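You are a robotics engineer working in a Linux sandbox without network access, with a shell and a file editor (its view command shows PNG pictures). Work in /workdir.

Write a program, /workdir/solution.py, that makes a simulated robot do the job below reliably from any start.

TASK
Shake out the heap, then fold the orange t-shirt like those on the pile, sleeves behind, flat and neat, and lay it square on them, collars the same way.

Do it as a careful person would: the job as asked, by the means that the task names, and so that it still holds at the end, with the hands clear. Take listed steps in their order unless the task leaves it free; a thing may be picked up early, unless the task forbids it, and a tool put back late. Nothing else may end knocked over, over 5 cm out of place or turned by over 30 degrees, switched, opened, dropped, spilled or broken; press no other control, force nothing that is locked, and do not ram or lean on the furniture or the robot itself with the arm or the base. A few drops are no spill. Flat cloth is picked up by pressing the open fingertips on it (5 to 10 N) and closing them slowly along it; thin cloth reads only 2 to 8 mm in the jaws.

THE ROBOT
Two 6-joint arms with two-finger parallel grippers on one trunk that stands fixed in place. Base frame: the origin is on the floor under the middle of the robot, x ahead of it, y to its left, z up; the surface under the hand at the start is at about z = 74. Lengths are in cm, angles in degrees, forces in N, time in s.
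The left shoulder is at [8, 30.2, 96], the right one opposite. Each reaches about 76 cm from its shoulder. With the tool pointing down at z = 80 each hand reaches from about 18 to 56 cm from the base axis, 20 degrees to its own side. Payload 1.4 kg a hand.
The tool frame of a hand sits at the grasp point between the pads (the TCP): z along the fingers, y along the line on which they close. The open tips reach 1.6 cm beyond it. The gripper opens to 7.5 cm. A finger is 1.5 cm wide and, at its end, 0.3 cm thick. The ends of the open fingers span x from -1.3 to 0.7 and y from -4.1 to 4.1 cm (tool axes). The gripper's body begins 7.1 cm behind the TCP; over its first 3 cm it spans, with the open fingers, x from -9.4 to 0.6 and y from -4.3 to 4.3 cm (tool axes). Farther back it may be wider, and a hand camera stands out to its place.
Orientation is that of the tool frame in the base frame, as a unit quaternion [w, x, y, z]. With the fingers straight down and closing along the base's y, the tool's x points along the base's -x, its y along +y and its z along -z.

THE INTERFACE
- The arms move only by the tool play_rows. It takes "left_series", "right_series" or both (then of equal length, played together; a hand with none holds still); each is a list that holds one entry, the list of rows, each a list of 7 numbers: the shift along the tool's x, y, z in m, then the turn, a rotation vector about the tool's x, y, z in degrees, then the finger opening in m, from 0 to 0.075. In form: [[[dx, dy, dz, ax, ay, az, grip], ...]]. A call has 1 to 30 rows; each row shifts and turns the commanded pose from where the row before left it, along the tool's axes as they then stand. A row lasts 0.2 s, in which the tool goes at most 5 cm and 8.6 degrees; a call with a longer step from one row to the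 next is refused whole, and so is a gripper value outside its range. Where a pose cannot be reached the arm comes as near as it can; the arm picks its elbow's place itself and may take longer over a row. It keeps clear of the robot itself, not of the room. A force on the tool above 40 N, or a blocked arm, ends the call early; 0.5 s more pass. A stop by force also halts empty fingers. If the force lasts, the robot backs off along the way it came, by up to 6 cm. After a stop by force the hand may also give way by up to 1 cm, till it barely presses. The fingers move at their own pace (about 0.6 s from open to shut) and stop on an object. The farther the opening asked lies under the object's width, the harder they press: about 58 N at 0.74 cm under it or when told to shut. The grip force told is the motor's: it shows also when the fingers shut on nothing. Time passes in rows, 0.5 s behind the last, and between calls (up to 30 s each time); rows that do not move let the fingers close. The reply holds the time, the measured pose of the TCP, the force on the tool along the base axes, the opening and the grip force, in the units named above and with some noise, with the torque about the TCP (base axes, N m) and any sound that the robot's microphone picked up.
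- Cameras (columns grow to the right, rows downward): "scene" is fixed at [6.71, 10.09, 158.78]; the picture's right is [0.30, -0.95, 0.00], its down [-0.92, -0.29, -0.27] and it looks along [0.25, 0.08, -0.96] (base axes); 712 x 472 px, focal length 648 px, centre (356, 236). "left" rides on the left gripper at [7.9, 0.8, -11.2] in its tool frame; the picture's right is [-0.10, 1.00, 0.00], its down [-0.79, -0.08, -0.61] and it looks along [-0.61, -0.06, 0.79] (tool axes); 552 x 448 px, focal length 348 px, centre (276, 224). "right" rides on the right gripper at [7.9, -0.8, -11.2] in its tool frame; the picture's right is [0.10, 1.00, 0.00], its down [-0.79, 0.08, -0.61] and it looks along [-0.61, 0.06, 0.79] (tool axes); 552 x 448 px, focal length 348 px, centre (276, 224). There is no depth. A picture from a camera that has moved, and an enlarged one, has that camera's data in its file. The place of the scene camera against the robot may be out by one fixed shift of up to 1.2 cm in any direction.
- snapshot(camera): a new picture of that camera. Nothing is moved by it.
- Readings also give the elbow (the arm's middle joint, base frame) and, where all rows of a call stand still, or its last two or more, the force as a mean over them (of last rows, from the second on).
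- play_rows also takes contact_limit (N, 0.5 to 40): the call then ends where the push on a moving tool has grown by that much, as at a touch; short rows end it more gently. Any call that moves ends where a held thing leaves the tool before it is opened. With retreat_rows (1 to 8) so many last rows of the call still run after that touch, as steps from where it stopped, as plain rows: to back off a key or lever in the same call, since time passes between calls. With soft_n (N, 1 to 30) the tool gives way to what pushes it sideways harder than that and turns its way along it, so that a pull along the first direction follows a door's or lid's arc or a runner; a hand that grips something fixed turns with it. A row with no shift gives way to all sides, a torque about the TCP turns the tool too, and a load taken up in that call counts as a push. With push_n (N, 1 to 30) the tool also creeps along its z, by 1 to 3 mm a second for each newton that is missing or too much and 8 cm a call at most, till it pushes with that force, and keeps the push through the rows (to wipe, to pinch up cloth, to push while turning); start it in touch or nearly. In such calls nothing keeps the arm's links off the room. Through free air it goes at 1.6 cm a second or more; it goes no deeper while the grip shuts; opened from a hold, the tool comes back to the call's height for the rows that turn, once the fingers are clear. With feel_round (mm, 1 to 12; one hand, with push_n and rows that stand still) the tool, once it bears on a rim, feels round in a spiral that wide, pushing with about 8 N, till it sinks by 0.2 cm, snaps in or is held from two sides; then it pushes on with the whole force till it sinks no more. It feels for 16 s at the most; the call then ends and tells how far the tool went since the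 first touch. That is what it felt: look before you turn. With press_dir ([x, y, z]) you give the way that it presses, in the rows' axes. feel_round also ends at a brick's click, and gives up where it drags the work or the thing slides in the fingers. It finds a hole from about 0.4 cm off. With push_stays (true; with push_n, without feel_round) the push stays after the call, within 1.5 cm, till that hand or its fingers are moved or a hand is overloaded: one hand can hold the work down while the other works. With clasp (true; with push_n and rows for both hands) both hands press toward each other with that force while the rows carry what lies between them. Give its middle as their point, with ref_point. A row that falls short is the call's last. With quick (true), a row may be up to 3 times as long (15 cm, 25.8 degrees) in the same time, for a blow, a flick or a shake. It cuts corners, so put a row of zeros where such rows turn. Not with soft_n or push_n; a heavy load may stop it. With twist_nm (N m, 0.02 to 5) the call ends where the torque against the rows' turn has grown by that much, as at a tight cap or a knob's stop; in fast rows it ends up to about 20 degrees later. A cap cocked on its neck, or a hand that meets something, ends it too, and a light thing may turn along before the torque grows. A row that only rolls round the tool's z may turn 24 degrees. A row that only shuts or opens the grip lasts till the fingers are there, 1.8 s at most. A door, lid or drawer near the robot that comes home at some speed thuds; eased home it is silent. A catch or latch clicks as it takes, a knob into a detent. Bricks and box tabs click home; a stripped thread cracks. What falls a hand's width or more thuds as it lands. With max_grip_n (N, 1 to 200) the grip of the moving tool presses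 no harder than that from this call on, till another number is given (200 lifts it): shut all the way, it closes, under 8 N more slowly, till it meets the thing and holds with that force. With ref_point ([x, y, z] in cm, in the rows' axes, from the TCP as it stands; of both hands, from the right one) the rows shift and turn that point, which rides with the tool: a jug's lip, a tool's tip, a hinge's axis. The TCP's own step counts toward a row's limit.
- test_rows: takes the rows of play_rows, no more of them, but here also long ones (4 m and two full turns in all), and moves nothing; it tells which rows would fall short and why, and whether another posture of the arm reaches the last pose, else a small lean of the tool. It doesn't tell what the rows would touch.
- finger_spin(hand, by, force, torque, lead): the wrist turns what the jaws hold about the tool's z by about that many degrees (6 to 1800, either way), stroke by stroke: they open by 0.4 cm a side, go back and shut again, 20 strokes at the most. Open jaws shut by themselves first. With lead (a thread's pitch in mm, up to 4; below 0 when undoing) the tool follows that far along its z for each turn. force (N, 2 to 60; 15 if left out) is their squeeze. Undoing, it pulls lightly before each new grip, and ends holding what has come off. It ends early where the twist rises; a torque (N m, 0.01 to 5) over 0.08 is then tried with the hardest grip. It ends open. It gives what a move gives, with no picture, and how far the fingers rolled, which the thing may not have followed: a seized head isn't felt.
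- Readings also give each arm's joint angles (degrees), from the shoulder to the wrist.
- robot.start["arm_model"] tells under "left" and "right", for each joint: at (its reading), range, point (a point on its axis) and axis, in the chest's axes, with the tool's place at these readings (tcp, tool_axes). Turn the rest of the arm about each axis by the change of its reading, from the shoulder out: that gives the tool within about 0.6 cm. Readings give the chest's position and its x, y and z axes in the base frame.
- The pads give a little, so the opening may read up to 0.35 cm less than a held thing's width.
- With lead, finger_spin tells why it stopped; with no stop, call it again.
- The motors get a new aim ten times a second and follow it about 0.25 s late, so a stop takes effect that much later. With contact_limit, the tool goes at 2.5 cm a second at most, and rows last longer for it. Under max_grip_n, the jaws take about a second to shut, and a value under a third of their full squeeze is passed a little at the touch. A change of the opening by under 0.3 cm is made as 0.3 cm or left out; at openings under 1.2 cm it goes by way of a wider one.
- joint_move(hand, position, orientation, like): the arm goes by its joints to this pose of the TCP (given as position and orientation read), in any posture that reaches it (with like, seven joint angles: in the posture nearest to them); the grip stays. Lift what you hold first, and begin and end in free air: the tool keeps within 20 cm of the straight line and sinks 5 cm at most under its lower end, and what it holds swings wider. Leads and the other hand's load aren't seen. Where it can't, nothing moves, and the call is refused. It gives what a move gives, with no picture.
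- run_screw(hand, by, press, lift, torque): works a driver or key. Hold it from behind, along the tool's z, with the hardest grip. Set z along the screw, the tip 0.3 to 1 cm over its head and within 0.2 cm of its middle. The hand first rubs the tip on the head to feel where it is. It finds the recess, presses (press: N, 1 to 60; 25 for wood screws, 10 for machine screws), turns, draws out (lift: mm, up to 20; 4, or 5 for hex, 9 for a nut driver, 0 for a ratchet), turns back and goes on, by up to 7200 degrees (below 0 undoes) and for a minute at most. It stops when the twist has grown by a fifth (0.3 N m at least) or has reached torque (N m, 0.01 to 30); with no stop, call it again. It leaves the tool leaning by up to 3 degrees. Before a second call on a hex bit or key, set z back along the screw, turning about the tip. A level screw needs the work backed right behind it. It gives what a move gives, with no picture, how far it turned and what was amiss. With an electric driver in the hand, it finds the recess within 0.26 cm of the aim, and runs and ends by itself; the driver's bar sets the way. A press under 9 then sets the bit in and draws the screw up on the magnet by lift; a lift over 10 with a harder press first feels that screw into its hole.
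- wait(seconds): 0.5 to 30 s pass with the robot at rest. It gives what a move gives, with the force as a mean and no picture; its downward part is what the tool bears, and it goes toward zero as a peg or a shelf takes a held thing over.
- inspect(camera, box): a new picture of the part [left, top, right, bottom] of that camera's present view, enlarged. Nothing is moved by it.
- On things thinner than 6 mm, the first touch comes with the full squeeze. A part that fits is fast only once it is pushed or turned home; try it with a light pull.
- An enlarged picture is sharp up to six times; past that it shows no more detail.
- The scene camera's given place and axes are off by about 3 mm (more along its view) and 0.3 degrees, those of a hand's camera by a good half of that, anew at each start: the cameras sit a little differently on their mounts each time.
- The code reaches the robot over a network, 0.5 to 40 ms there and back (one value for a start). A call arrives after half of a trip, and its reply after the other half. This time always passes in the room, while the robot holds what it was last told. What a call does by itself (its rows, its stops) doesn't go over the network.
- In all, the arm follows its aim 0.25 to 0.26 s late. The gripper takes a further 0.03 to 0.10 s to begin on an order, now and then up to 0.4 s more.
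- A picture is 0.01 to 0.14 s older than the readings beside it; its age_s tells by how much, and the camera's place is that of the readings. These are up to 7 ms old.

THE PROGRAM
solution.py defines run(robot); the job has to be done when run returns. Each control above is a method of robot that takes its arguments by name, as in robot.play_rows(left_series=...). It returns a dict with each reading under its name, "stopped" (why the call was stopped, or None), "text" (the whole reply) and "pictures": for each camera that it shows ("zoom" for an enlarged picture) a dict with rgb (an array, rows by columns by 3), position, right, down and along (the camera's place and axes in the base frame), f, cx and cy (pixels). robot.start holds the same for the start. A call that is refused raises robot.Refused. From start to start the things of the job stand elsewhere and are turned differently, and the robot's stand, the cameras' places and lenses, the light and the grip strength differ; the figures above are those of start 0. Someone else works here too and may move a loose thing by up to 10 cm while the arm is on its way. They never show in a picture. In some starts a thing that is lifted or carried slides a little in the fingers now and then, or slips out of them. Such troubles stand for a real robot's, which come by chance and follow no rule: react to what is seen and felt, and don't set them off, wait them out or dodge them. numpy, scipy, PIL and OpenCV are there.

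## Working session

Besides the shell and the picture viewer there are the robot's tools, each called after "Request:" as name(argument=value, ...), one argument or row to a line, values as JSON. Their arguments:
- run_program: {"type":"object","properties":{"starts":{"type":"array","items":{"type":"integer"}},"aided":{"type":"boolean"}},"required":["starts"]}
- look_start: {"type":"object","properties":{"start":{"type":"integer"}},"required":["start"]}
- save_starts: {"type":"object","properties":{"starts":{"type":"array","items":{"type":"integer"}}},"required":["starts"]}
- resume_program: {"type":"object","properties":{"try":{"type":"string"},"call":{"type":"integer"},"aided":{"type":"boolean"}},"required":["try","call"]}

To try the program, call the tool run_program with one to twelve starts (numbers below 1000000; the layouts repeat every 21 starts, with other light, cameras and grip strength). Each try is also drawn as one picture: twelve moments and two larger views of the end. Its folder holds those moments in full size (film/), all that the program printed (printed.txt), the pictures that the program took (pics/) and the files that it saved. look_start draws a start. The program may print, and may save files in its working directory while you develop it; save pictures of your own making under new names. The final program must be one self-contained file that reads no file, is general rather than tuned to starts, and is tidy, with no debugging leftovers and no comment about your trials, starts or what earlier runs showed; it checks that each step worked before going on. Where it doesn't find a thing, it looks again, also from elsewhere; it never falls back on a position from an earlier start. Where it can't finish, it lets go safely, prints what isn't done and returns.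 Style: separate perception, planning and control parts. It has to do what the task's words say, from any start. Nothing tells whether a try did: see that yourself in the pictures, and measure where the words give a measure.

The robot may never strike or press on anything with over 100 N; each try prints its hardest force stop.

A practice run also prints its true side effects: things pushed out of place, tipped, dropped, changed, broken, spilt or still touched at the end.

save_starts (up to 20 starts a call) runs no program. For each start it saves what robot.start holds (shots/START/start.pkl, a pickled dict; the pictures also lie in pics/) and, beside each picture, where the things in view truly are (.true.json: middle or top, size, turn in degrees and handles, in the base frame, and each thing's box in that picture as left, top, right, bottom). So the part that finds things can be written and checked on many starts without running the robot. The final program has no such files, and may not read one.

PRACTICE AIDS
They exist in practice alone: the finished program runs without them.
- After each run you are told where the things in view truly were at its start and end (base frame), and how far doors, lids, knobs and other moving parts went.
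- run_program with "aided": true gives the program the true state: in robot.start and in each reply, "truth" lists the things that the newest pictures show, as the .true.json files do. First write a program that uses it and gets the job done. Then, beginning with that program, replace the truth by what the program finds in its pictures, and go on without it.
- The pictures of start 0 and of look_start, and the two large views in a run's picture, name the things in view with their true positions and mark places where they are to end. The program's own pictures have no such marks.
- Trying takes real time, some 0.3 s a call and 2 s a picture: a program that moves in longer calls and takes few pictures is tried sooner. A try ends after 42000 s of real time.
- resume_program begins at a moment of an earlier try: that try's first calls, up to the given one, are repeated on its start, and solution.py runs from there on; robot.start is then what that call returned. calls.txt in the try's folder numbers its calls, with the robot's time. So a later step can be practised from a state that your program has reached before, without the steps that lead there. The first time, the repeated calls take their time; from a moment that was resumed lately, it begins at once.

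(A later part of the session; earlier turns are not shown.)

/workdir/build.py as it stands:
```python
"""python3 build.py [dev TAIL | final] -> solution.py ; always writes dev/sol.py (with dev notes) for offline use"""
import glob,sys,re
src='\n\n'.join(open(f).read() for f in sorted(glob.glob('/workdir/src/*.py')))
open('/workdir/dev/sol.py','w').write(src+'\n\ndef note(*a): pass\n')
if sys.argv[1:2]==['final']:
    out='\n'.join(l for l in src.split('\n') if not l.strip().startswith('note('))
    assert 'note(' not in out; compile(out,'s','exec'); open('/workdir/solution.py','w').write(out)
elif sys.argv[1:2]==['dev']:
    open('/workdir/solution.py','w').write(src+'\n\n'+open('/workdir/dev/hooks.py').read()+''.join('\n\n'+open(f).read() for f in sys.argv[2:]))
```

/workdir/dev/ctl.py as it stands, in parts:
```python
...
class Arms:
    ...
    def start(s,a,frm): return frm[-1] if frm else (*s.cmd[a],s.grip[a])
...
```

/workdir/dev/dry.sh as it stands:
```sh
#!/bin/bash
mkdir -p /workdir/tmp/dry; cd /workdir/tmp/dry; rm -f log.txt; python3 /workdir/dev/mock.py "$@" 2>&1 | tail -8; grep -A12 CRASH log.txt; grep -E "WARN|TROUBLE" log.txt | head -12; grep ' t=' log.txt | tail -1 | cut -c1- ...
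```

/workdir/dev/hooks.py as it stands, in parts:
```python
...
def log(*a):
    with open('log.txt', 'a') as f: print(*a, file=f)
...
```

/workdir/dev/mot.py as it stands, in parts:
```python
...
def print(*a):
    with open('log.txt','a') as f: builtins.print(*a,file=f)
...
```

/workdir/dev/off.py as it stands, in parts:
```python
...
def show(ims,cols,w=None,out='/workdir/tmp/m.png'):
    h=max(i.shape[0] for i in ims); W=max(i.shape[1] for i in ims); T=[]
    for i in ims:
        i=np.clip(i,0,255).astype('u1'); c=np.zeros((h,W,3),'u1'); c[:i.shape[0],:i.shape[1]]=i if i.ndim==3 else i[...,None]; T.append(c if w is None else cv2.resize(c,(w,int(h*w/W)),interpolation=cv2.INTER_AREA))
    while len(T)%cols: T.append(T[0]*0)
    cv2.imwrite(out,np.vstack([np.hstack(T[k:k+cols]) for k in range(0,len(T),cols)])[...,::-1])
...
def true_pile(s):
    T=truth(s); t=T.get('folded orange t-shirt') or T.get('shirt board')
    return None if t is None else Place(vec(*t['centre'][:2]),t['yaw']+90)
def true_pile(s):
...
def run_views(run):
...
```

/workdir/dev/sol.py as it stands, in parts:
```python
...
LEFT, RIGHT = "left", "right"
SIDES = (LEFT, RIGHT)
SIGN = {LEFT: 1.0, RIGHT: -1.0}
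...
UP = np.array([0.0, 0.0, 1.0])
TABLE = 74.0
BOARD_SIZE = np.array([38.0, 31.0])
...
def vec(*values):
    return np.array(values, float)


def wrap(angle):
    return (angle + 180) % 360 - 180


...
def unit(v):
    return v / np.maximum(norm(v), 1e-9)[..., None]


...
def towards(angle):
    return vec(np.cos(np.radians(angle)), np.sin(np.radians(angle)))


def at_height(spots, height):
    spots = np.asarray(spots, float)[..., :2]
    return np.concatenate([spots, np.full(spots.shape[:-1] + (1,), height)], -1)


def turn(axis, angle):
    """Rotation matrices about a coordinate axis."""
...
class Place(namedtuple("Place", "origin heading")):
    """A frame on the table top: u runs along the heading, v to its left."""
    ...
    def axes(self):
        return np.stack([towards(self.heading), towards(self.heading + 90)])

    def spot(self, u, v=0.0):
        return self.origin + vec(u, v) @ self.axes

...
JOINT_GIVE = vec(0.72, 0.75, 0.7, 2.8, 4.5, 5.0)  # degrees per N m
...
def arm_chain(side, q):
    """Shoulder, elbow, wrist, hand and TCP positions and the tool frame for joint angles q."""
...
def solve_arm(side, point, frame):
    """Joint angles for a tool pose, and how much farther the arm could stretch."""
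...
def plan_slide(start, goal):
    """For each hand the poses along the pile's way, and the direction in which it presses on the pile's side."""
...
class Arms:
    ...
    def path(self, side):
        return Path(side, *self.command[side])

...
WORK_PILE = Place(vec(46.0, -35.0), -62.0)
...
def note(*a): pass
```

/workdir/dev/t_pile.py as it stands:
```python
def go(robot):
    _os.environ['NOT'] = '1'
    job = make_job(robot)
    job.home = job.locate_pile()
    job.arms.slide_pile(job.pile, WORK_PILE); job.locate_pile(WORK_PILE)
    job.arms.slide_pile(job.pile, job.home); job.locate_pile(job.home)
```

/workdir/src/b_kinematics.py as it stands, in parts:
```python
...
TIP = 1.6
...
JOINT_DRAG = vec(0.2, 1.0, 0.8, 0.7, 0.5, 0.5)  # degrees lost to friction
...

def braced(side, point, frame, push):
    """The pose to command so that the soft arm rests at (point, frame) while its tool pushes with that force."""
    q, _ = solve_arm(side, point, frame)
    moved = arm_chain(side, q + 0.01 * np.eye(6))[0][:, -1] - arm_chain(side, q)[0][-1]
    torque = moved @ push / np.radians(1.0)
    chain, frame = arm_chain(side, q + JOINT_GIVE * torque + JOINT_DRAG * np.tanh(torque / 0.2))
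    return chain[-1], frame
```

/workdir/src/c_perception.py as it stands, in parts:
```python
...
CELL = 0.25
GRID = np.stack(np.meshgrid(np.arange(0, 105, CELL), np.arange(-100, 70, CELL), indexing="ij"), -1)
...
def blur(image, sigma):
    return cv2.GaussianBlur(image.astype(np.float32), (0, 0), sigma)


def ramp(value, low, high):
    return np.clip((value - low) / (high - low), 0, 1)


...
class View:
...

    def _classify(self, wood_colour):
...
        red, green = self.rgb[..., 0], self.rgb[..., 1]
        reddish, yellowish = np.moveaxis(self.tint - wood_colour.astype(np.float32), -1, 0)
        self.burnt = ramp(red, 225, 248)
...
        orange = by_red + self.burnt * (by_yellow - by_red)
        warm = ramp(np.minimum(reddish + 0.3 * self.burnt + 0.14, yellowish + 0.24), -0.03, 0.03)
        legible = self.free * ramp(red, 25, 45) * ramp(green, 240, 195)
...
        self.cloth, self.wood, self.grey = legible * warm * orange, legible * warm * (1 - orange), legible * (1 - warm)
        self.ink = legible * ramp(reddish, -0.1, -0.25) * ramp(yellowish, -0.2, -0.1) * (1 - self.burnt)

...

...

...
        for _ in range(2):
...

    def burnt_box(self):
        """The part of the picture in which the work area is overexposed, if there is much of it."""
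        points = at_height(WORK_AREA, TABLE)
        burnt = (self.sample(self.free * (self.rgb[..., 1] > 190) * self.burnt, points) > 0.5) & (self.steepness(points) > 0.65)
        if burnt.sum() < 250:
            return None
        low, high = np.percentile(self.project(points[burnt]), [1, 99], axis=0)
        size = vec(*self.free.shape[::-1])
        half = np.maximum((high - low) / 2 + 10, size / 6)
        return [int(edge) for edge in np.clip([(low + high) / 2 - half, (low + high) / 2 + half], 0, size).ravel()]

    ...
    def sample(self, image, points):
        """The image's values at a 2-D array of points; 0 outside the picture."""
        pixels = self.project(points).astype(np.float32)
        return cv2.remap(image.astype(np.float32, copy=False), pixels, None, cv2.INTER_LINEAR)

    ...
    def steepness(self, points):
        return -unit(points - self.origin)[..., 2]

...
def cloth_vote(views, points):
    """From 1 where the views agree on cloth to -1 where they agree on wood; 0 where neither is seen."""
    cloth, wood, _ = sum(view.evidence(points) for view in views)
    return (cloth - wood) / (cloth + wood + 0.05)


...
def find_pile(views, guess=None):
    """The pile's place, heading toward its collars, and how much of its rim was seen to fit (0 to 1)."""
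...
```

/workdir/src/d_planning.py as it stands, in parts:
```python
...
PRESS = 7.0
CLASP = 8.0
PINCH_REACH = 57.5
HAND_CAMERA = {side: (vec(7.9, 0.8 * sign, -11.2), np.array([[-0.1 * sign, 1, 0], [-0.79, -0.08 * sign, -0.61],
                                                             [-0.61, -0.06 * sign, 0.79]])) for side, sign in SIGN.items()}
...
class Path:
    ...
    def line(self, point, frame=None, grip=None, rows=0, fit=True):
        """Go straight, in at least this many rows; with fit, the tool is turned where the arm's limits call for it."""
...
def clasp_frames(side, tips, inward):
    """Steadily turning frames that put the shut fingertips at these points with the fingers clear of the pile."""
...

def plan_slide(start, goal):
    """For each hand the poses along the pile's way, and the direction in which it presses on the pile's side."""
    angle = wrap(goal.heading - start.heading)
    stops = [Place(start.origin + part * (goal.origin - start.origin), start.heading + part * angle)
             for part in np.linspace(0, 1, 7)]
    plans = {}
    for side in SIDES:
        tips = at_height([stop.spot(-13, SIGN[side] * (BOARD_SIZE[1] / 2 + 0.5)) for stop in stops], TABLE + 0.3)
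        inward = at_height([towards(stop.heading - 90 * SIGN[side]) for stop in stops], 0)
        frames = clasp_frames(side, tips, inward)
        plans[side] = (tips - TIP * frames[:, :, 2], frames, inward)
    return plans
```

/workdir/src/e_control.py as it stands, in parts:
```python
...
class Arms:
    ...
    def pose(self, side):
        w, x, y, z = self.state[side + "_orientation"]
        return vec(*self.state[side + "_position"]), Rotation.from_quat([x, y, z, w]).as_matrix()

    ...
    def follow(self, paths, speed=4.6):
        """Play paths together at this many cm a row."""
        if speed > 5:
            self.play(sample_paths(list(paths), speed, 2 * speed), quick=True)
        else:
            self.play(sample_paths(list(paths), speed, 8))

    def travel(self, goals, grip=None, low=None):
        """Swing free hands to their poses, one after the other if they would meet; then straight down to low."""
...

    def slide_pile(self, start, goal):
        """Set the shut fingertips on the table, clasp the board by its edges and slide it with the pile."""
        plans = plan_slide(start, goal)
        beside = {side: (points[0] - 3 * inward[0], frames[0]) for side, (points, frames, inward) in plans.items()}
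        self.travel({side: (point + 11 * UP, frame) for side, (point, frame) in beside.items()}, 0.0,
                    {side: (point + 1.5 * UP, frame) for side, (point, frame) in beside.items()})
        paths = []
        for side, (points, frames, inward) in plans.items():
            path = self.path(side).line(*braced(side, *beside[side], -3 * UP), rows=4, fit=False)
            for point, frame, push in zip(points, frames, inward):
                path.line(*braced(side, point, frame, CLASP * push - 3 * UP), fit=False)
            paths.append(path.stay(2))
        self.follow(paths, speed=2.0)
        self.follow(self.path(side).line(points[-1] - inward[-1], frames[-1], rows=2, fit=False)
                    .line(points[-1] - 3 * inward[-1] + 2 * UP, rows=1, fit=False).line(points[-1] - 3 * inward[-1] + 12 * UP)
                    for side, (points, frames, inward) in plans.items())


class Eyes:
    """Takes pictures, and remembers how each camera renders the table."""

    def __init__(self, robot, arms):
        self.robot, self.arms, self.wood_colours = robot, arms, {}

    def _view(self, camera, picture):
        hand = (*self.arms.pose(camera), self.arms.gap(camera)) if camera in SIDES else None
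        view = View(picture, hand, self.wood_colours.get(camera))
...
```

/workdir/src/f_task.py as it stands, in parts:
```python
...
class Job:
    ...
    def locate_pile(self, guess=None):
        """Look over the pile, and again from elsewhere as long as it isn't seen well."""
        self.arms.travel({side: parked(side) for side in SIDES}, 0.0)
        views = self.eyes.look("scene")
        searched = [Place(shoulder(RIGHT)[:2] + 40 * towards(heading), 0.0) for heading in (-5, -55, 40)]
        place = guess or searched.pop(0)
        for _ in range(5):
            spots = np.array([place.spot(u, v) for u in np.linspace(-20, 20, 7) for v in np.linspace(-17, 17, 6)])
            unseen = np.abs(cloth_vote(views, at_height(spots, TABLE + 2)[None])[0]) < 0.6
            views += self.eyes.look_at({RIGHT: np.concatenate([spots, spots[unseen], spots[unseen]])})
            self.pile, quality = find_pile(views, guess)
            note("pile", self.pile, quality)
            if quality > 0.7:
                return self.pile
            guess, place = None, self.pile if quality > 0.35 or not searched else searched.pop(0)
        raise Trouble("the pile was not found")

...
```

```bash
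cd /workdir && python3 - <<'E'
import re
p='src/c_perception.py'; s=open(p).read()
old=s[s.index('    def _classify(self, wood_colour):'):s.index('    def burnt_box(self):')]
new='''    def _classify(self, wood_colour):
        """Cloth is redder than the wood round it; where the red is burnt out, it is still the yellower of the two."""
        red, green = self.rgb[..., 0], self.rgb[..., 1]
        reddish, yellowish = np.moveaxis(self.tint - wood_colour.astype(np.float32), -1, 0)
        self.burnt = ramp(red, 225, 248)
        by_red = reddish - 0.15 * yellowish + 0.03 * ramp(green, 110, 160)
        by_yellow = yellowish + 0.16 * ramp(green, 160, 225) - 0.05
        orange = by_red + self.burnt * (by_yellow - by_red)
        warm = ramp(np.minimum(reddish + 0.3 * self.burnt + 0.14, yellowish + 0.24), -0.03, 0.03)
        legible = self.free * ramp(red, 25, 45) * ramp(green, 240, 195)
        orange = ramp(orange - self._wood_limit(orange, warm * self.free), -0.03, 0.03)
        self.cloth, self.wood, self.grey = legible * warm * orange, legible * warm * (1 - orange), legible * (1 - warm)
        self.ink = legible * ramp(reddish, -0.1, -0.25) * ramp(yellowish, -0.2, -0.1) * (1 - self.burnt)

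    def _wood_limit(self, orange, warm):
        """For each pixel how orange wood may be there, judged from the surfaces nearby that have a grain."""
        points, cell = at_height(GRID[::2, ::2], TABLE), 2 * CELL
        warm = (self.sample(warm, points) > 0.7) * (self.steepness(points) > 0.45)
        orange, blue = self.sample(blur(orange, 1.0), points), self.sample(np.log(blur(self.rgb[..., 2], 1.0) + 14), points)

        def mean(values, radius):
            return blur(values * warm, radius / cell) / (blur(warm, radius / cell) + 1e-4)

        dx, dy = np.gradient(mean(blue, 0.5) - mean(blue, 1.3))
        scale = 1 / np.maximum(dx ** 2 + dy ** 2, 0.012 ** 2)
        grain = np.hypot(mean(scale * (dx ** 2 - dy ** 2), 2.0), mean(scale * 2 * dx * dy, 2.0))
        weight = warm * ramp(grain, 0.6, 0.85) * ramp(orange, 0.17, 0.11)
        for _ in range(2):
            total, count = (blur(values, 3 / cell) + 0.3 * blur(values, 10 / cell) for values in (orange * weight, weight))
            level = total / (count + 0.01)
            weight = weight * ramp(orange - level, 0.1, 0.05)
        limit = level + 0.04 + 0.05 * ramp(grain, 0.4, 0.85) + 0.04 * ramp(count, 0.03, 0.0)
        corners = np.float32([[0, 0], [1, 0], [1, 1], [0, 1]]) * 40 + (160, 120)
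        spots = points[corners[:, 1].astype(int), corners[:, 0].astype(int)]
        local = (spots - self.origin) @ self.axes.T
        mapping = cv2.getPerspectiveTransform(np.float32(corners), np.float32(self.centre + self.focal * local[:, :2] / local[:, 2:]))
        return cv2.warpPerspective(np.float32(limit), mapping, self.free.shape[::-1], borderValue=0.1)

'''
s=s.replace(old,new); open(p,'w').write(s)
E
python3 build.py && cat > tmp/t10.py <<'E'
import sys; sys.path.insert(0,'/workdir/dev')
from off import *
import sol; sol.note=lambda *a:None
ims=[]
for d in sorted(glob.glob('runs/031_*')+glob.glob('runs/032_*')):
    s=int(d.split('start')[1]); P=true_pile(s)
    if P is None: continue
    R=[r for r in run_views(d[5:]) if r['state']['job']['home'] is None]
    n=[k for k,r in enumerate(R) if r['camera']=='right' and not r['zoom']]
    R=R[:n[1]] if len(n)>1 else R
    t=time.time(); V=[r['load']() for r in R]; t1=time.time()-t; t=time.time()
    p,q=find_pile(V); print(d[5:],len(V),'err',P.local(p.origin),round(wrap(p.heading-P.heading),1),'q %.2f'%q,'t %.1f %.1f'%(t1,time.time()-t))
    G=at_height(GRID[::2,::2],77); ims.append((128+127*cloth_vote(V,G))[20:190,40:320][::-1,::-1])
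show(ims,5)
E
rm -f tmp/m.png; python3 tmp/t10.py
```

```text
031_start0 3 err [-0.3  0.7] -1.5 q 0.48 t 0.1 0.7
031_start1 4 err [-0.4  0.7] -2.0 q 0.49 t 0.2 0.7
031_start10 2 err [-0.7 -1.2] -1.3 q 0.72 t 0.1 0.5
031_start16 3 err [-0.   0.1] -2.0 q 0.68 t 0.1 0.7
031_start18 4 err [-1.2 -0.4] -2.2 q 0.27 t 0.2 0.6
031_start19 3 err [-0.2 -0.5] -1.2 q 0.41 t 0.1 0.6
031_start26 4 err [-0.2  0.2] -1.7 q 0.77 t 0.1 0.8
031_start3 2 err [0.2 0.7] -2.2 q 0.52 t 0.1 0.5
031_start9 3 err [-0.2  1.2] -0.9 q 0.48 t 0.1 0.7
032_start0 3 err [-0.8  0.4] -5.2 q 0.56 t 0.1 0.6
032_start1 4 err [0.3 0.7] -1.7 q 0.65 t 0.1 0.8
032_start10 2 err [-0.7 -1.2] -0.8 q 0.88 t 0.1 0.5
032_start18 4 err [-0.6 -0.5] -0.5 q 0.54 t 0.2 0.5
032_start19 3 err [-0.2 -0.5] -0.8 q 0.63 t 0.1 0.6
032_start26 4 err [-1.4  0.3] -1.3 q 0.88 t 0.2 0.8
032_start3 3 err [0.2 0.8] -2.1 q 0.70 t 0.1 0.7
032_start9 4 err [-0.1  1. ] -1.7 q 0.64 t 0.1 0.8
```

View /workdir/tmp/m.png

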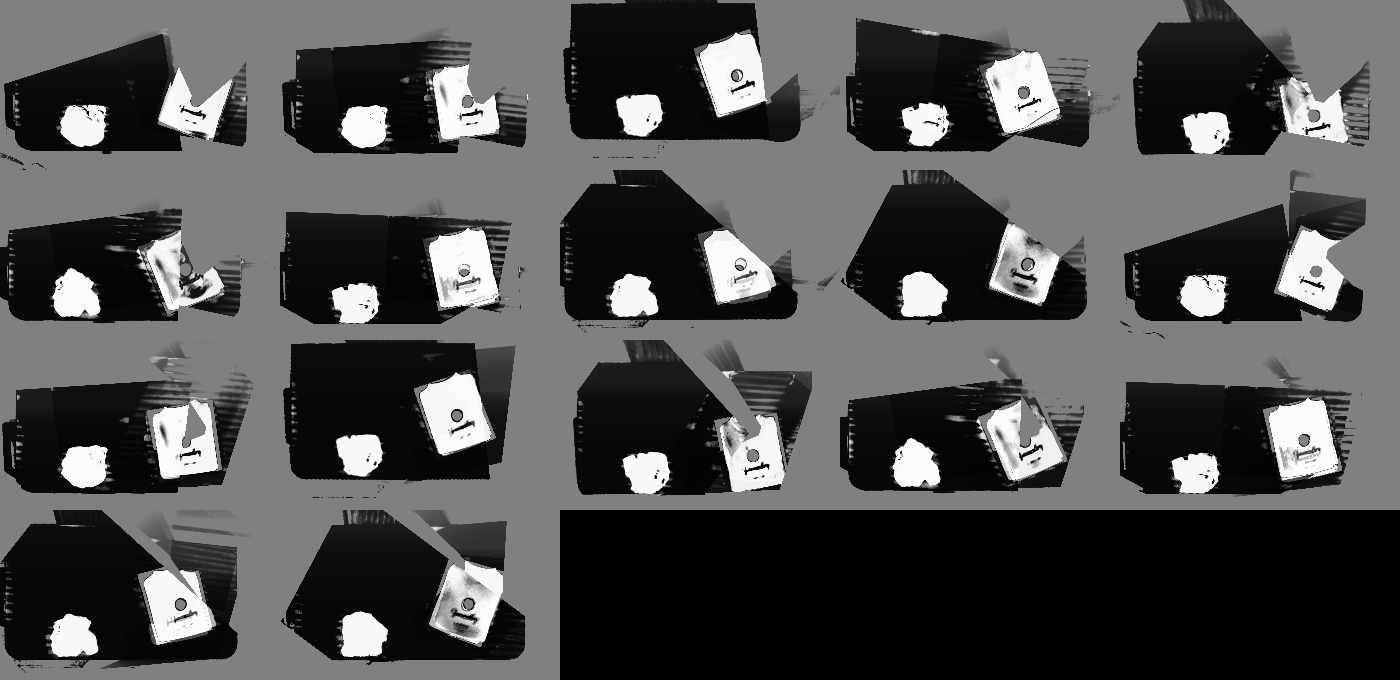

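```bash
cd /workdir && python3 - <<'E'
p='src/c_perception.py'; s=open(p).read()
s=s.replace('''        limit = level + 0.04 + 0.05 * ramp(grain, 0.4, 0.85) + 0.04 * ramp(count, 0.03, 0.0)
''','''        spread = np.sqrt(blur(weight * (orange - level) ** 2, 5 / cell) / (blur(weight, 5 / cell) + 0.01))
        limit = level + 0.04 + (0.025 + 1.8 * spread) * ramp(grain, 0.4, 0.85) + 0.04 * ramp(count, 0.03, 0.0)
''')
open(p,'w').write(s)
E
python3 build.py; rm -f tmp/m.png; python3 tmp/t10.py | awk '{printf "%s; ", $0}'; echo; cat > tmp/t11.py <<'E'
import sys; sys.path.insert(0,'/workdir/dev')
from off import *
def comp(side,p,F):
    q,_=solve_arm(side,p,F); tip=lambda q:(lambda c,f:c[...,-1,:]+1.6*f[...,:,2])(*arm_chain(side,q))
    J=(tip(q+.01*np.eye(6))-tip(q))/.01  # cm/deg
    return J.T@np.diag(JOINT_GIVE/np.radians(1)/100)@J
for s in (0,1,3,9,10,18,19,5,7,13):
    P=true_pile(s)
    if P is None: continue
    for a,b in ((P,WORK_PILE),(WORK_PILE,P)):
        try: pl=plan_slide(a,b)
        except Trouble as e: print(s,e); continue
        o=''
        for side,(pts,fr,inw) in pl.items():
            C=comp(side,pts[0],fr[0]); o+=f" {side[0]} {pts[0][:2]} lean {np.degrees(np.arccos(-fr[0][2,2])):.0f} Czz {C[2,2]:.2f} Caa {inw[0]@C@inw[0]:.2f} ratio {C[2]@inw[0]/C[2,2]:.2f}"
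        print(s,np.round(a.origin),round(a.heading),o)
E
python3 tmp/t11.py; grep -h -B1 "stopped\|force" runs/032_*/log.txt | cut -c1-220 | head -30
```

```text
031_start0 3 err [0.  0.8] -0.6 q 0.47 t 0.1 0.6; 031_start1 4 err [-0.4  0.7] -2.1 q 0.45 t 0.2 0.6; 031_start10 2 err [-0.7 -1.2] -1.3 q 0.72 t 0.1 0.6; 031_start16 3 err [0.  0.1] -2.1 q 0.66 t 0.2 0.8; 031_start18 4 err [-1.2 -0.4] -2.2 q 0.27 t 0.2 0.6; 031_start19 3 err [-0.2 -0.5] -1.2 q 0.40 t 0.1 0.7; 031_start26 4 err [-0.2  0.2] -1.7 q 0.77 t 0.1 0.9; 031_start3 2 err [0.2 0.7] -2.2 q 0.52 t 0.1 0.5; 031_start9 3 err [-0.2  1.2] -0.9 q 0.45 t 0.1 0.8; 032_start0 3 err [-0.8  0.4] -5.2 q 0.56 t 0.1 0.6; 032_start1 4 err [0.3 0.7] -1.7 q 0.62 t 0.1 0.8; 032_start10 2 err [-0.7 -1.2] -0.8 q 0.88 t 0.1 0.5; 032_start18 4 err [-0.6 -0.5] -0.4 q 0.53 t 0.2 0.6; 032_start19 3 err [-0.2 -0.5] -0.8 q 0.60 t 0.1 0.6; 032_start26 4 err [-1.4  0.3] -1.3 q 0.88 t 0.1 0.8; 032_start3 3 err [0.2 0.8] -2.1 q 0.70 t 0.1 0.7; 032_start9 4 err [-0.1  1. ] -1.6 q 0.63 t 0.2 0.7; 
0 [ 47. -40.] -17  l [ 39.3 -19.7] lean 25 Czz 0.67 Caa 0.53 ratio 0.43 r [ 30.  -51.7] lean 25 Czz 0.21 Caa 0.41 ratio 0.30
0 [ 46. -35.] -62  l [ 53.4 -15. ] lean 49 Czz 0.89 Caa 0.80 ratio -0.13 r [ 25.6 -31.9] lean 33 Czz 0.15 Caa 0.30 ratio 0.64
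1 [ 46. -34.] 11  l [ 29.9 -19.8] lean 25 Czz 0.59 Caa 0.46 ratio 0.70 r [ 36.2 -52.3] lean 16 Czz 0.24 Caa 0.48 ratio -0.03
1 [ 46. -35.] -62  l [ 53.3 -15.2] lean 44 Czz 0.88 Caa 0.81 ratio -0.14 r [ 25.8 -31.9] lean 32 Czz 0.16 Caa 0.31 ratio 0.53
3 [ 50. -30.] 17  l [ 32.3 -18. ] lean 25 Czz 0.58 Caa 0.46 ratio 0.71 r [ 41.6 -50. ] lean 25 Czz 0.30 Caa 0.46 ratio -0.04
3 [ 46. -35.] -62  l [ 53.3 -15.2] lean 44 Czz 0.88 Caa 0.81 ratio -0.14 r [ 25.6 -31.9] lean 33 Czz 0.15 Caa 0.30 ratio 0.64
9 [ 49. -35.] -19  l [ 42.1 -15.4] lean 25 Czz 0.63 Caa 0.54 ratio 0.40 r [ 31.7 -46.9] lean 25 Czz 0.20 Caa 0.38 ratio 0.39
9 [ 46. -35.] -62  l [ 53.4 -15. ] lean 49 Czz 0.89 Caa 0.80 ratio -0.13 r [ 25.6 -31.9] lean 33 Czz 0.15 Caa 0.30 ratio 0.64
10 [ 59. -26.] 20  l [ 40.9 -15.2] lean 25 Czz 0.61 Caa 0.43 ratio 0.63 r [ 51.6 -46.3] lean 22 Czz 0.41 Caa 0.55 ratio -0.20
10 [ 46. -35.] -62  l [ 53.3 -15.2] lean 44 Czz 0.88 Caa 0.81 ratio -0.14 r [ 25.8 -31.7] lean 24 Czz 0.13 Caa 0.35 ratio 0.69
18 [ 40. -37.] 13  l [ 23.3 -23.3] lean 24 Czz 0.59 Caa 0.46 ratio 0.67 r [ 30.5 -55.6] lean 16 Czz 0.22 Caa 0.49 ratio -0.04
18 [ 46. -35.] -62  l [ 53.4 -15. ] lean 49 Czz 0.89 Caa 0.80 ratio -0.13 r [ 25.8 -31.9] lean 32 Czz 0.16 Caa 0.33 ratio 0.50
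19 [ 46. -32.] 24  l [ 27.5 -21.6] lean 25 Czz 0.61 Caa 0.48 ratio 0.71 r [ 40.7 -51.9] lean 16 Czz 0.28 Caa 0.49 ratio -0.14
19 [ 46. -35.] -62  l [ 53.3 -15.2] lean 44 Czz 0.88 Caa 0.81 ratio -0.14 r [ 25.8 -31.9] lean 32 Czz 0.16 Caa 0.31 ratio 0.53
5 [ 46. -32.] 13  l [ 29.9 -18.4] lean 25 Czz 0.57 Caa 0.46 ratio 0.73 r [ 37.3 -50.7] lean 16 Czz 0.24 Caa 0.48 ratio -0.04
5 [ 46. -35.] -62  l [ 53.3 -15.2] lean 44 Czz 0.88 Caa 0.81 ratio -0.14 r [ 25.8 -31.9] lean 32 Czz 0.16 Caa 0.31 ratio 0.53
7 [ 41. -32.] 2  l [ 27.1 -16.1] lean 25 Czz 0.51 Caa 0.47 ratio 0.76 r [ 28.5 -49.4] lean 24 Czz 0.19 Caa 0.43 ratio 0.30
7 [ 46. -35.] -62  l [ 53.3 -15.2] lean 44 Czz 0.88 Caa 0.81 ratio -0.14 r [ 25.8 -31.9] lean 32 Czz 0.16 Caa 0.33 ratio 0.50
13 [ 43. -32.] 11  l [ 27.3 -18.1] lean 25 Czz 0.55 Caa 0.47 ratio 0.76 r [ 33.6 -50.6] lean 16 Czz 0.21 Caa 0.49 ratio 0.01
13 [ 46. -35.] -62  l [ 53.3 -15.2] lean 44 Czz 0.88 Caa 0.81 ratio -0.14 r [ 25.8 -31.9] lean 32 Czz 0.16 Caa 0.33 ratio 0.50
    ! stops so far: 1, the hardest at 41 N
    ! stopped in row 17 (right hand): the force on the tool passed its limit at 41 N (the readings are from after the stop); the commanded pose is now the measured one
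TROUBLE a move ended early: stopped in row 17 (right hand): the force on the tool passed its limit at 41 N (the readings are from after the stop); the commanded pose is now the measured one
--
    ! stops so far: 1, the hardest at 40 N
    ! stopped in row 11 (right hand): the force on the tool passed its limit at 40 N (the readings are from after the stop); the commanded pose is now the measured one
TROUBLE a move ended early: stopped in row 11 (right hand): the force on the tool passed its limit at 40 N (the readings are from after the stop); the commanded pose is now the measured one
--
    ! stops so far: 1, the hardest at 40 N
    ! stopped in row 5 (left hand): the force on the tool passed its limit at 40 N (the readings are from after the stop); the commanded pose is now the measured one
TROUBLE a move ended early: stopped in row 5 (left hand): the force on the tool passed its limit at 40 N (the readings are from after the stop); the commanded pose is now the measured one
--
    ! stops so far: 1, the hardest at 40 N
    ! stopped in row 12 (right hand): the force on the tool passed its limit at 40 N (the readings are from after the stop); the commanded pose is now the measured one
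TROUBLE a move ended early: stopped in row 12 (right hand): the force on the tool passed its limit at 40 N (the readings are from after the stop); the commanded pose is now the measured one
--
    ! stops so far: 1, the hardest at 40 N
    ! stopped in row 3 (left hand): the force on the tool passed its limit at 40 N (the readings are from after the stop); the commanded pose is now the measured one
TROUBLE a move ended early: stopped in row 3 (left hand): the force on the tool passed its limit at 40 N (the readings are from after the stop); the commanded pose is now the measured one
--
    ! stops so far: 1, the hardest at 47 N
    ! stopped in row 4 (right hand): the force on the tool passed its limit at 47 N (the readings are from after the stop); the commanded pose is now the measured one
TROUBLE a move ended early: stopped in row 4 (right hand): the force on the tool passed its limit at 47 N (the readings are from after the stop); the commanded pose is now the measured one
```

```bash
cd /workdir && python3 - <<'E'
p='src/b_kinematics.py'; s=open(p).read()
s=s[:s.index('def braced(')]+'''def levers(side, point, frame):
    """Joint angles for a pose, and how far each joint moves the TCP (m per radian)."""
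    q, _ = solve_arm(side, point, frame)
    return q, (arm_chain(side, q + 0.01 * np.eye(6))[0][:, -1] - arm_chain(side, q)[0][-1]) / np.radians(1.0)


def braced(side, point, frame, push):
    """The pose to command so that the soft arm rests at (point, frame) while its tool pushes with that force."""
    q, lever = levers(side, point, frame)
    torque = lever @ push
    chain, frame = arm_chain(side, q + JOINT_GIVE * torque + JOINT_DRAG * np.tanh(torque / 0.2))
    return chain[-1], frame


def digging(side, point, frame, direction):
    """How strongly friction draws the fingertips into the table when they slide this way; they jam above 0.5."""
    _, lever = levers(side, point, frame)
    give = (JOINT_GIVE * lever[:, 2]) @ lever
    return direction @ give / give[2]
'''
open(p,'w').write(s)
p='src/d_planning.py'; s=open(p).read()
s=s[:s.index('def plan_slide(')]+'''def places_between(start, goal):
    angle = wrap(goal.heading - start.heading)
    return [Place(start.origin + part * (goal.origin - start.origin), start.heading + part * angle)
            for part in np.linspace(0, 1, 7)]


def plan_clasp(stops):
    """For each hand the poses along the pile's way, and the direction in which it presses on the board's edge."""
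    plans = {}
    for side in SIDES:
        tips = at_height([stop.spot(CLASP_AT, SIGN[side] * (BOARD_SIZE[1] / 2 + 0.5)) for stop in stops], TABLE + 0.3)
        inward = at_height([towards(stop.heading - 90 * SIGN[side]) for stop in stops], 0)
        frames = clasp_frames(side, tips, inward)
        plans[side] = (tips - TIP * frames[:, :, 2], frames, inward)
    return plans


def plan_nudge(plans):
    """Which hand pushes the board against the other, and its way for each cm toward the board."""
    options = []
    for side, (points, frames, inward) in plans.items():
        for slant in range(-40, 41, 10):
            way = turn(2, slant) @ inward[0]
            cost = max(digging(side, points[0], frames[0], way), 0.1) + 0.003 * abs(slant)
            options.append((cost, side, way / (way @ inward[0])))
    return min(options, key=lambda option: option[0])[1:]
'''
s=s.replace('CLASP = 8.0\n','CLASP = 8.0\nCLASP_AT = -12.0\n')
open(p,'w').write(s)
p='src/e_control.py'; s=open(p).read()
a,b=s.index('    def slide_pile('),s.index('class Eyes')
s=s[:a]+'''    def _meet_board(self, plans):
        """Set the shut fingertips on the table beside the board; one then pushes it against the other."""
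        pusher, way = plan_nudge(plans)
        beside = {side: (points[0] - (2.4 * way if side == pusher else 1.9 * inward[0]), frames[0])
                  for side, (points, frames, inward) in plans.items()}
        self.travel({side: (point + 11 * UP, frame) for side, (point, frame) in beside.items()}, 0.0,
                    {side: (point + 1.5 * UP, frame) for side, (point, frame) in beside.items()})
        paths = {side: self.path(side).line(*braced(side, *beside[side], -2.5 * UP), rows=4, fit=False) for side in SIDES}
        point, frame = beside[pusher]
        paths[pusher].line(*braced(pusher, point + 5.3 * way, frame, 3.5 * unit(way) - 2.5 * UP), rows=6, fit=False)
        self.follow(paths.values(), speed=2.0)

    def shift_pile(self, start, goal):
        """Clasp the board by the edges of its near end, raise that a little and draw the pile to the goal."""
        stops = places_between(start, goal)
        plans = plan_clasp(stops)
        self._meet_board(plans)
        errors = {side: start.local(self.pose(side)[0]) - start.local(plans[side][0][0]) for side in SIDES}
        note("clasp", errors)
        aside = vec(0, (errors[LEFT][1] + errors[RIGHT][1]) / 2)
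        carry, leave = [], []
        for side, (points, frames, inward) in plans.items():
            points = points + at_height([(errors[side] - part * aside) @ stop.axes
                                         for part, stop in zip(np.linspace(0, 1, len(stops)), stops)], 0)
            path = self.path(side).line(*braced(side, points[0], frames[0], CLASP * inward[0] - UP), rows=3, fit=False)
            for point, frame, push in zip(points, frames, inward):
                path.line(*braced(side, point + 1.6 * UP, frame, CLASP * push + 2 * UP), rows=2, fit=False)
            carry.append(path.line(*braced(side, points[-1], frames[-1], CLASP * inward[-1] - UP), rows=3, fit=False))
            leave.append((side, points[-1], frames[-1], inward[-1]))
        self.follow(carry, speed=2.2)
        self.follow(self.path(side).line(point - inward + 0.3 * UP, frame, rows=3, fit=False)
                    .line(point - 3 * inward + 2.5 * UP, rows=1, fit=False).line(point - 3 * inward + 12 * UP)
                    for side, point, frame, inward in leave)


'''+s[b:]
open(p,'w').write(s)
p='src/f_task.py'; s=open(p).read()
s=s.replace('slide_pile','shift_pile').replace('quality > 0.7','quality > 0.5').replace('quality > 0.35','quality > 0.25')
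open(p,'w').write(s)
E
sed -i 's/slide_pile/shift_pile/g' dev/t_pile.py; cat tmp/fake.py; python3 build.py; python3 build.py dev dev/t_pile.py; for s in 0 1 9 10 18 19 7; do bash dev/dry.sh $s /workdir/tmp/fake.py; done
```

```text
find_pile=lambda views,guess=None:(guess or Place(*true_pile(START)),1.0)
#19 [travel<look_at<locate_pile] 0s t=39.0 | r [ 42.6 -24.4 
#22 [travel<look_at<locate_pile] 0s t=39.8 | r [ 47.9 -26.7 
#19 [travel<look_at<locate_pile] 0s t=38.8 | r [ 45.3 -44.8 
#19 [travel<look_at<locate_pile] 0s t=39.0 | r [ 51.9 -39.9 
#22 [travel<look_at<locate_pile] 0s t=40.2 | r [ 31.2 -20.4 
#22 [travel<look_at<locate_pile] 0s t=39.0 | r [ 47.6 -24.3 
#19 [travel<look_at<locate_pile] 0s t=40.2 | r [ 34.2 -45.2 
```

Request:
run_program(
  starts=[0,1,3,7,9,10,18,19],
  aided=true,
)

```text
start 0: the program ran to its end; ended at 30 s after 15 calls; force stops 1, the hardest at 40 N; side effects: shirt board is still touched; picture: runs/033_start0/film.png
truly, at the start (base frame, cm): orange t-shirt middle [32.4, 16.4, 78.6], its own corners (two of the hem, then the upper outer ends) [[42.2, 12.1, 74.2], [39.0, 14.0, 74.1], [42.0, 20.3, 77.0], [41.9, 18.9, 74.4]], the middle of its top edge [26.6, 18.5, 81.9], 12% lying open
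truly, at the end (base frame, cm): orange t-shirt middle [32.4, 16.4, 78.6], its own corners (two of the hem, then the upper outer ends) [[42.2, 12.1, 74.2], [39.0, 14.0, 74.1], [42.0, 20.3, 77.0], [41.9, 18.9, 74.4]], the middle of its top edge [26.6, 18.5, 81.9], 12% lying open; shirt board middle [46.5, -37.6, 74.5], turned -113.0 degrees; folded orange t-shirt middle [47.9, -34.7, 76.0], turned -131.0 degrees; folded orange t-shirt middle [49.4, -35.3, 77.9], turned -137.0 degrees

start 1: the program ran to its end; ended at 43 s after 26 calls; force stops 0; side effects: none; picture: runs/033_start1/film.png
truly, at the start (base frame, cm): orange t-shirt middle [32.4, 16.4, 78.6], its own corners (two of the hem, then the upper outer ends) [[42.2, 12.1, 74.2], [39.0, 14.0, 74.1], [42.0, 20.3, 77.0], [41.9, 18.9, 74.4]], the middle of its top edge [26.6, 18.5, 81.9], 12% lying open; folded orange t-shirt middle [45.9, -33.7, 77.9], turned -79.0 degrees; folded orange t-shirt middle [45.2, -33.2, 76.0], turned -82.0 degrees
truly, at the end (base frame, cm): orange t-shirt middle [32.4, 16.4, 78.6], its own corners (two of the hem, then the upper outer ends) [[42.2, 12.1, 74.2], [39.0, 14.0, 74.1], [42.0, 20.3, 77.0], [41.9, 18.9, 74.4]], the middle of its top edge [26.6, 18.5, 81.9], 12% lying open; folded orange t-shirt middle [51.3, -28.0, 77.9], turned -103.0 degrees; shirt board middle [44.9, -28.7, 74.5], turned -90.0 degrees; folded orange t-shirt middle [46.3, -25.6, 76.0], turned -111.0 degrees

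start 3: the program ran to its end; ended at 24 s after 14 calls; force stops 0; side effects: promo pile was pushed out of place; picture: runs/033_start3/film.png
truly, at the start (base frame, cm): orange t-shirt middle [31.4, 23.5, 78.1], its own corners (two of the hem, then the upper outer ends) [[21.9, 22.2, 74.9], [32.2, 25.7, 74.1], [22.7, 12.8, 74.8], [23.8, 29.9, 74.1]], the middle of its top edge [42.0, 20.1, 74.4], 12% lying open; folded orange t-shirt middle [49.6, -30.2, 77.9], turned -73.0 degrees; folded orange t-shirt middle [48.8, -29.8, 76.0], turned -76.0 degrees; shirt board middle [49.4, -30.0, 74.5], turned -75.0 degrees
truly, at the end (base frame, cm): orange t-shirt middle [31.4, 23.5, 78.1], its own corners (two of the hem, then the upper outer ends) [[21.9, 22.2, 74.9], [32.2, 25.7, 74.1], [22.7, 12.8, 74.8], [23.8, 29.9, 74.1]], the middle of its top edge [42.0, 20.1, 74.4], 12% lying open; folded orange t-shirt middle [57.1, -26.3, 77.9], turned -90.0 degrees; shirt board middle [49.9, -25.4, 74.5], turned -85.0 degrees; folded orange t-shirt middle [56.3, -25.5, 76.0], turned -92.0 degrees

start 7: the program ran to its end; ended at 17 s after 8 calls; force stops 1, the hardest at 40 N; side effects: promo pile was pushed out of place; promo pile is still touched; picture: runs/033_start7/film.png
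truly, at the start (base frame, cm): orange t-shirt middle [27.6, 20.5, 78.1], its own corners (two of the hem, then the upper outer ends) [[37.1, 21.8, 74.9], [26.8, 18.3, 74.1], [36.3, 31.2, 74.8], [35.2, 14.1, 74.1]], the middle of its top edge [17.0, 23.9, 74.4], 12% lying open; folded orange t-shirt middle [40.9, -32.3, 77.9], turned -88.0 degrees; folded orange t-shirt middle [40.3, -31.7, 76.0], turned -91.0 degrees; shirt board middle [40.8, -32.0, 74.5], turned -89.0 degrees
truly, at the end (base frame, cm): orange t-shirt middle [27.6, 20.5, 78.1], its own corners (two of the hem, then the upper outer ends) [[37.1, 21.8, 74.9], [26.8, 18.3, 74.1], [36.3, 31.2, 74.8], [35.2, 14.1, 74.1]], the middle of its top edge [17.0, 23.9, 74.4], 12% lying open; folded orange t-shirt middle [45.0, -26.3, 77.5], turned -112.0 degrees; folded orange t-shirt middle [42.8, -25.8, 76.2], turned -109.0 degrees; shirt board middle [40.1, -30.1, 74.5], turned -94.0 degrees

start 9: the program ran to its end; ended at 42 s after 25 calls; force stops 0; side effects: promo pile was pushed out of place; picture: runs/033_start9/film.png
truly, at the start (base frame, cm): orange t-shirt middle [31.6, 17.6, 78.6], its own corners (two of the hem, then the upper outer ends) [[21.8, 21.9, 74.2], [25.0, 20.0, 74.1], [22.0, 13.7, 77.0], [22.1, 15.1, 74.4]], the middle of its top edge [37.4, 15.5, 81.9], 12% lying open; folded orange t-shirt middle [49.4, -35.4, 77.9], turned -109.0 degrees; folded orange t-shirt middle [49.0, -34.6, 76.0], turned -111.0 degrees; shirt board middle [49.4, -35.1, 74.5], turned -110.0 degrees
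truly, at the end (base frame, cm): orange t-shirt middle [31.6, 17.6, 78.6], its own corners (two of the hem, then the upper outer ends) [[21.8, 21.9, 74.2], [25.0, 20.0, 74.1], [22.0, 13.7, 77.0], [22.1, 15.1, 74.4]], the middle of its top edge [37.4, 15.5, 81.9], 12% lying open; folded orange t-shirt middle [50.8, -35.8, 77.9], turned -143.0 degrees; folded orange t-shirt middle [49.2, -31.8, 76.0], turned -133.0 degrees; shirt board middle [49.1, -35.3, 74.5], turned -110.0 degrees

start 10: the program ran to its end; ended at 24 s after 12 calls; force stops 0; side effects: promo pile was pushed out of place; picture: runs/033_start10/film.png
truly, at the start (base frame, cm): orange t-shirt middle [37.6, 20.5, 78.1], its own corners (two of the hem, then the upper outer ends) [[47.1, 21.8, 74.9], [36.8, 18.3, 74.1], [46.3, 31.2, 74.8], [45.2, 14.1, 74.1]], the middle of its top edge [27.0, 23.9, 74.4], 12% lying open; folded orange t-shirt middle [58.8, -26.4, 77.9], turned -70.0 degrees; folded orange t-shirt middle [58.1, -26.1, 76.0], turned -72.0 degrees; shirt board middle [58.6, -26.3, 74.5], turned -71.0 degrees
truly, at the end (base frame, cm): orange t-shirt middle [37.6, 20.5, 78.1], its own corners (two of the hem, then the upper outer ends) [[47.1, 21.8, 74.9], [36.8, 18.3, 74.1], [46.3, 31.2, 74.8], [45.2, 14.1, 74.1]], the middle of its top edge [27.0, 23.9, 74.4], 12% lying open

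start 18: the program ran to its end; ended at 11 s after 8 calls; force stops 0; side effects: none; picture: runs/033_start18/film.png
truly, at the start (base frame, cm): orange t-shirt middle [27.6, 15.5, 78.1], its own corners (two of the hem, then the upper outer ends) [[37.1, 16.8, 74.9], [26.8, 13.3, 74.1], [36.3, 26.2, 74.8], [35.2, 9.1, 74.1]], the middle of its top edge [17.0, 18.9, 74.4], 12% lying open
truly, at the end (base frame, cm): orange t-shirt middle [27.6, 15.5, 78.1], its own corners (two of the hem, then the upper outer ends) [[37.1, 16.8, 74.9], [26.8, 13.3, 74.1], [36.3, 26.2, 74.8], [35.2, 9.1, 74.1]], the middle of its top edge [17.0, 18.9, 74.4], 12% lying open; folded orange t-shirt middle [38.8, -36.2, 76.0], turned -80.0 degrees; shirt board middle [39.4, -36.4, 74.5], turned -78.0 degrees; folded orange t-shirt middle [39.6, -36.6, 77.9], turned -77.0 degrees

start 19: the program ran to its end; ended at 51 s after 31 calls; force stops 0; side effects: shirt board was pushed out of place; picture: runs/033_start19/film.png
truly, at the start (base frame, cm): orange t-shirt middle [31.4, 23.5, 78.1], its own corners (two of the hem, then the upper outer ends) [[21.9, 22.2, 74.9], [32.3, 25.7, 74.1], [22.8, 12.8, 74.8], [23.9, 29.9, 74.1]], the middle of its top edge [42.0, 20.0, 74.4], 12% lying open; folded orange t-shirt middle [46.1, -31.6, 77.9], turned -66.0 degrees; folded orange t-shirt middle [45.4, -31.3, 76.0], turned -68.0 degrees; shirt board middle [45.9, -31.4, 74.5], turned -67.0 degrees
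truly, at the end (base frame, cm): orange t-shirt middle [31.4, 23.5, 78.1], its own corners (two of the hem, then the upper outer ends) [[21.9, 22.2, 74.9], [32.3, 25.7, 74.1], [22.8, 12.8, 74.8], [23.9, 29.9, 74.1]], the middle of its top edge [42.0, 20.0, 74.4], 12% lying open; shirt board middle [44.7, -21.5, 74.5], turned -85.0 degrees; folded orange t-shirt middle [47.3, -30.9, 77.9], turned -67.0 degrees; folded orange t-shirt middle [43.9, -32.1, 76.0], turned -66.0 degrees
```

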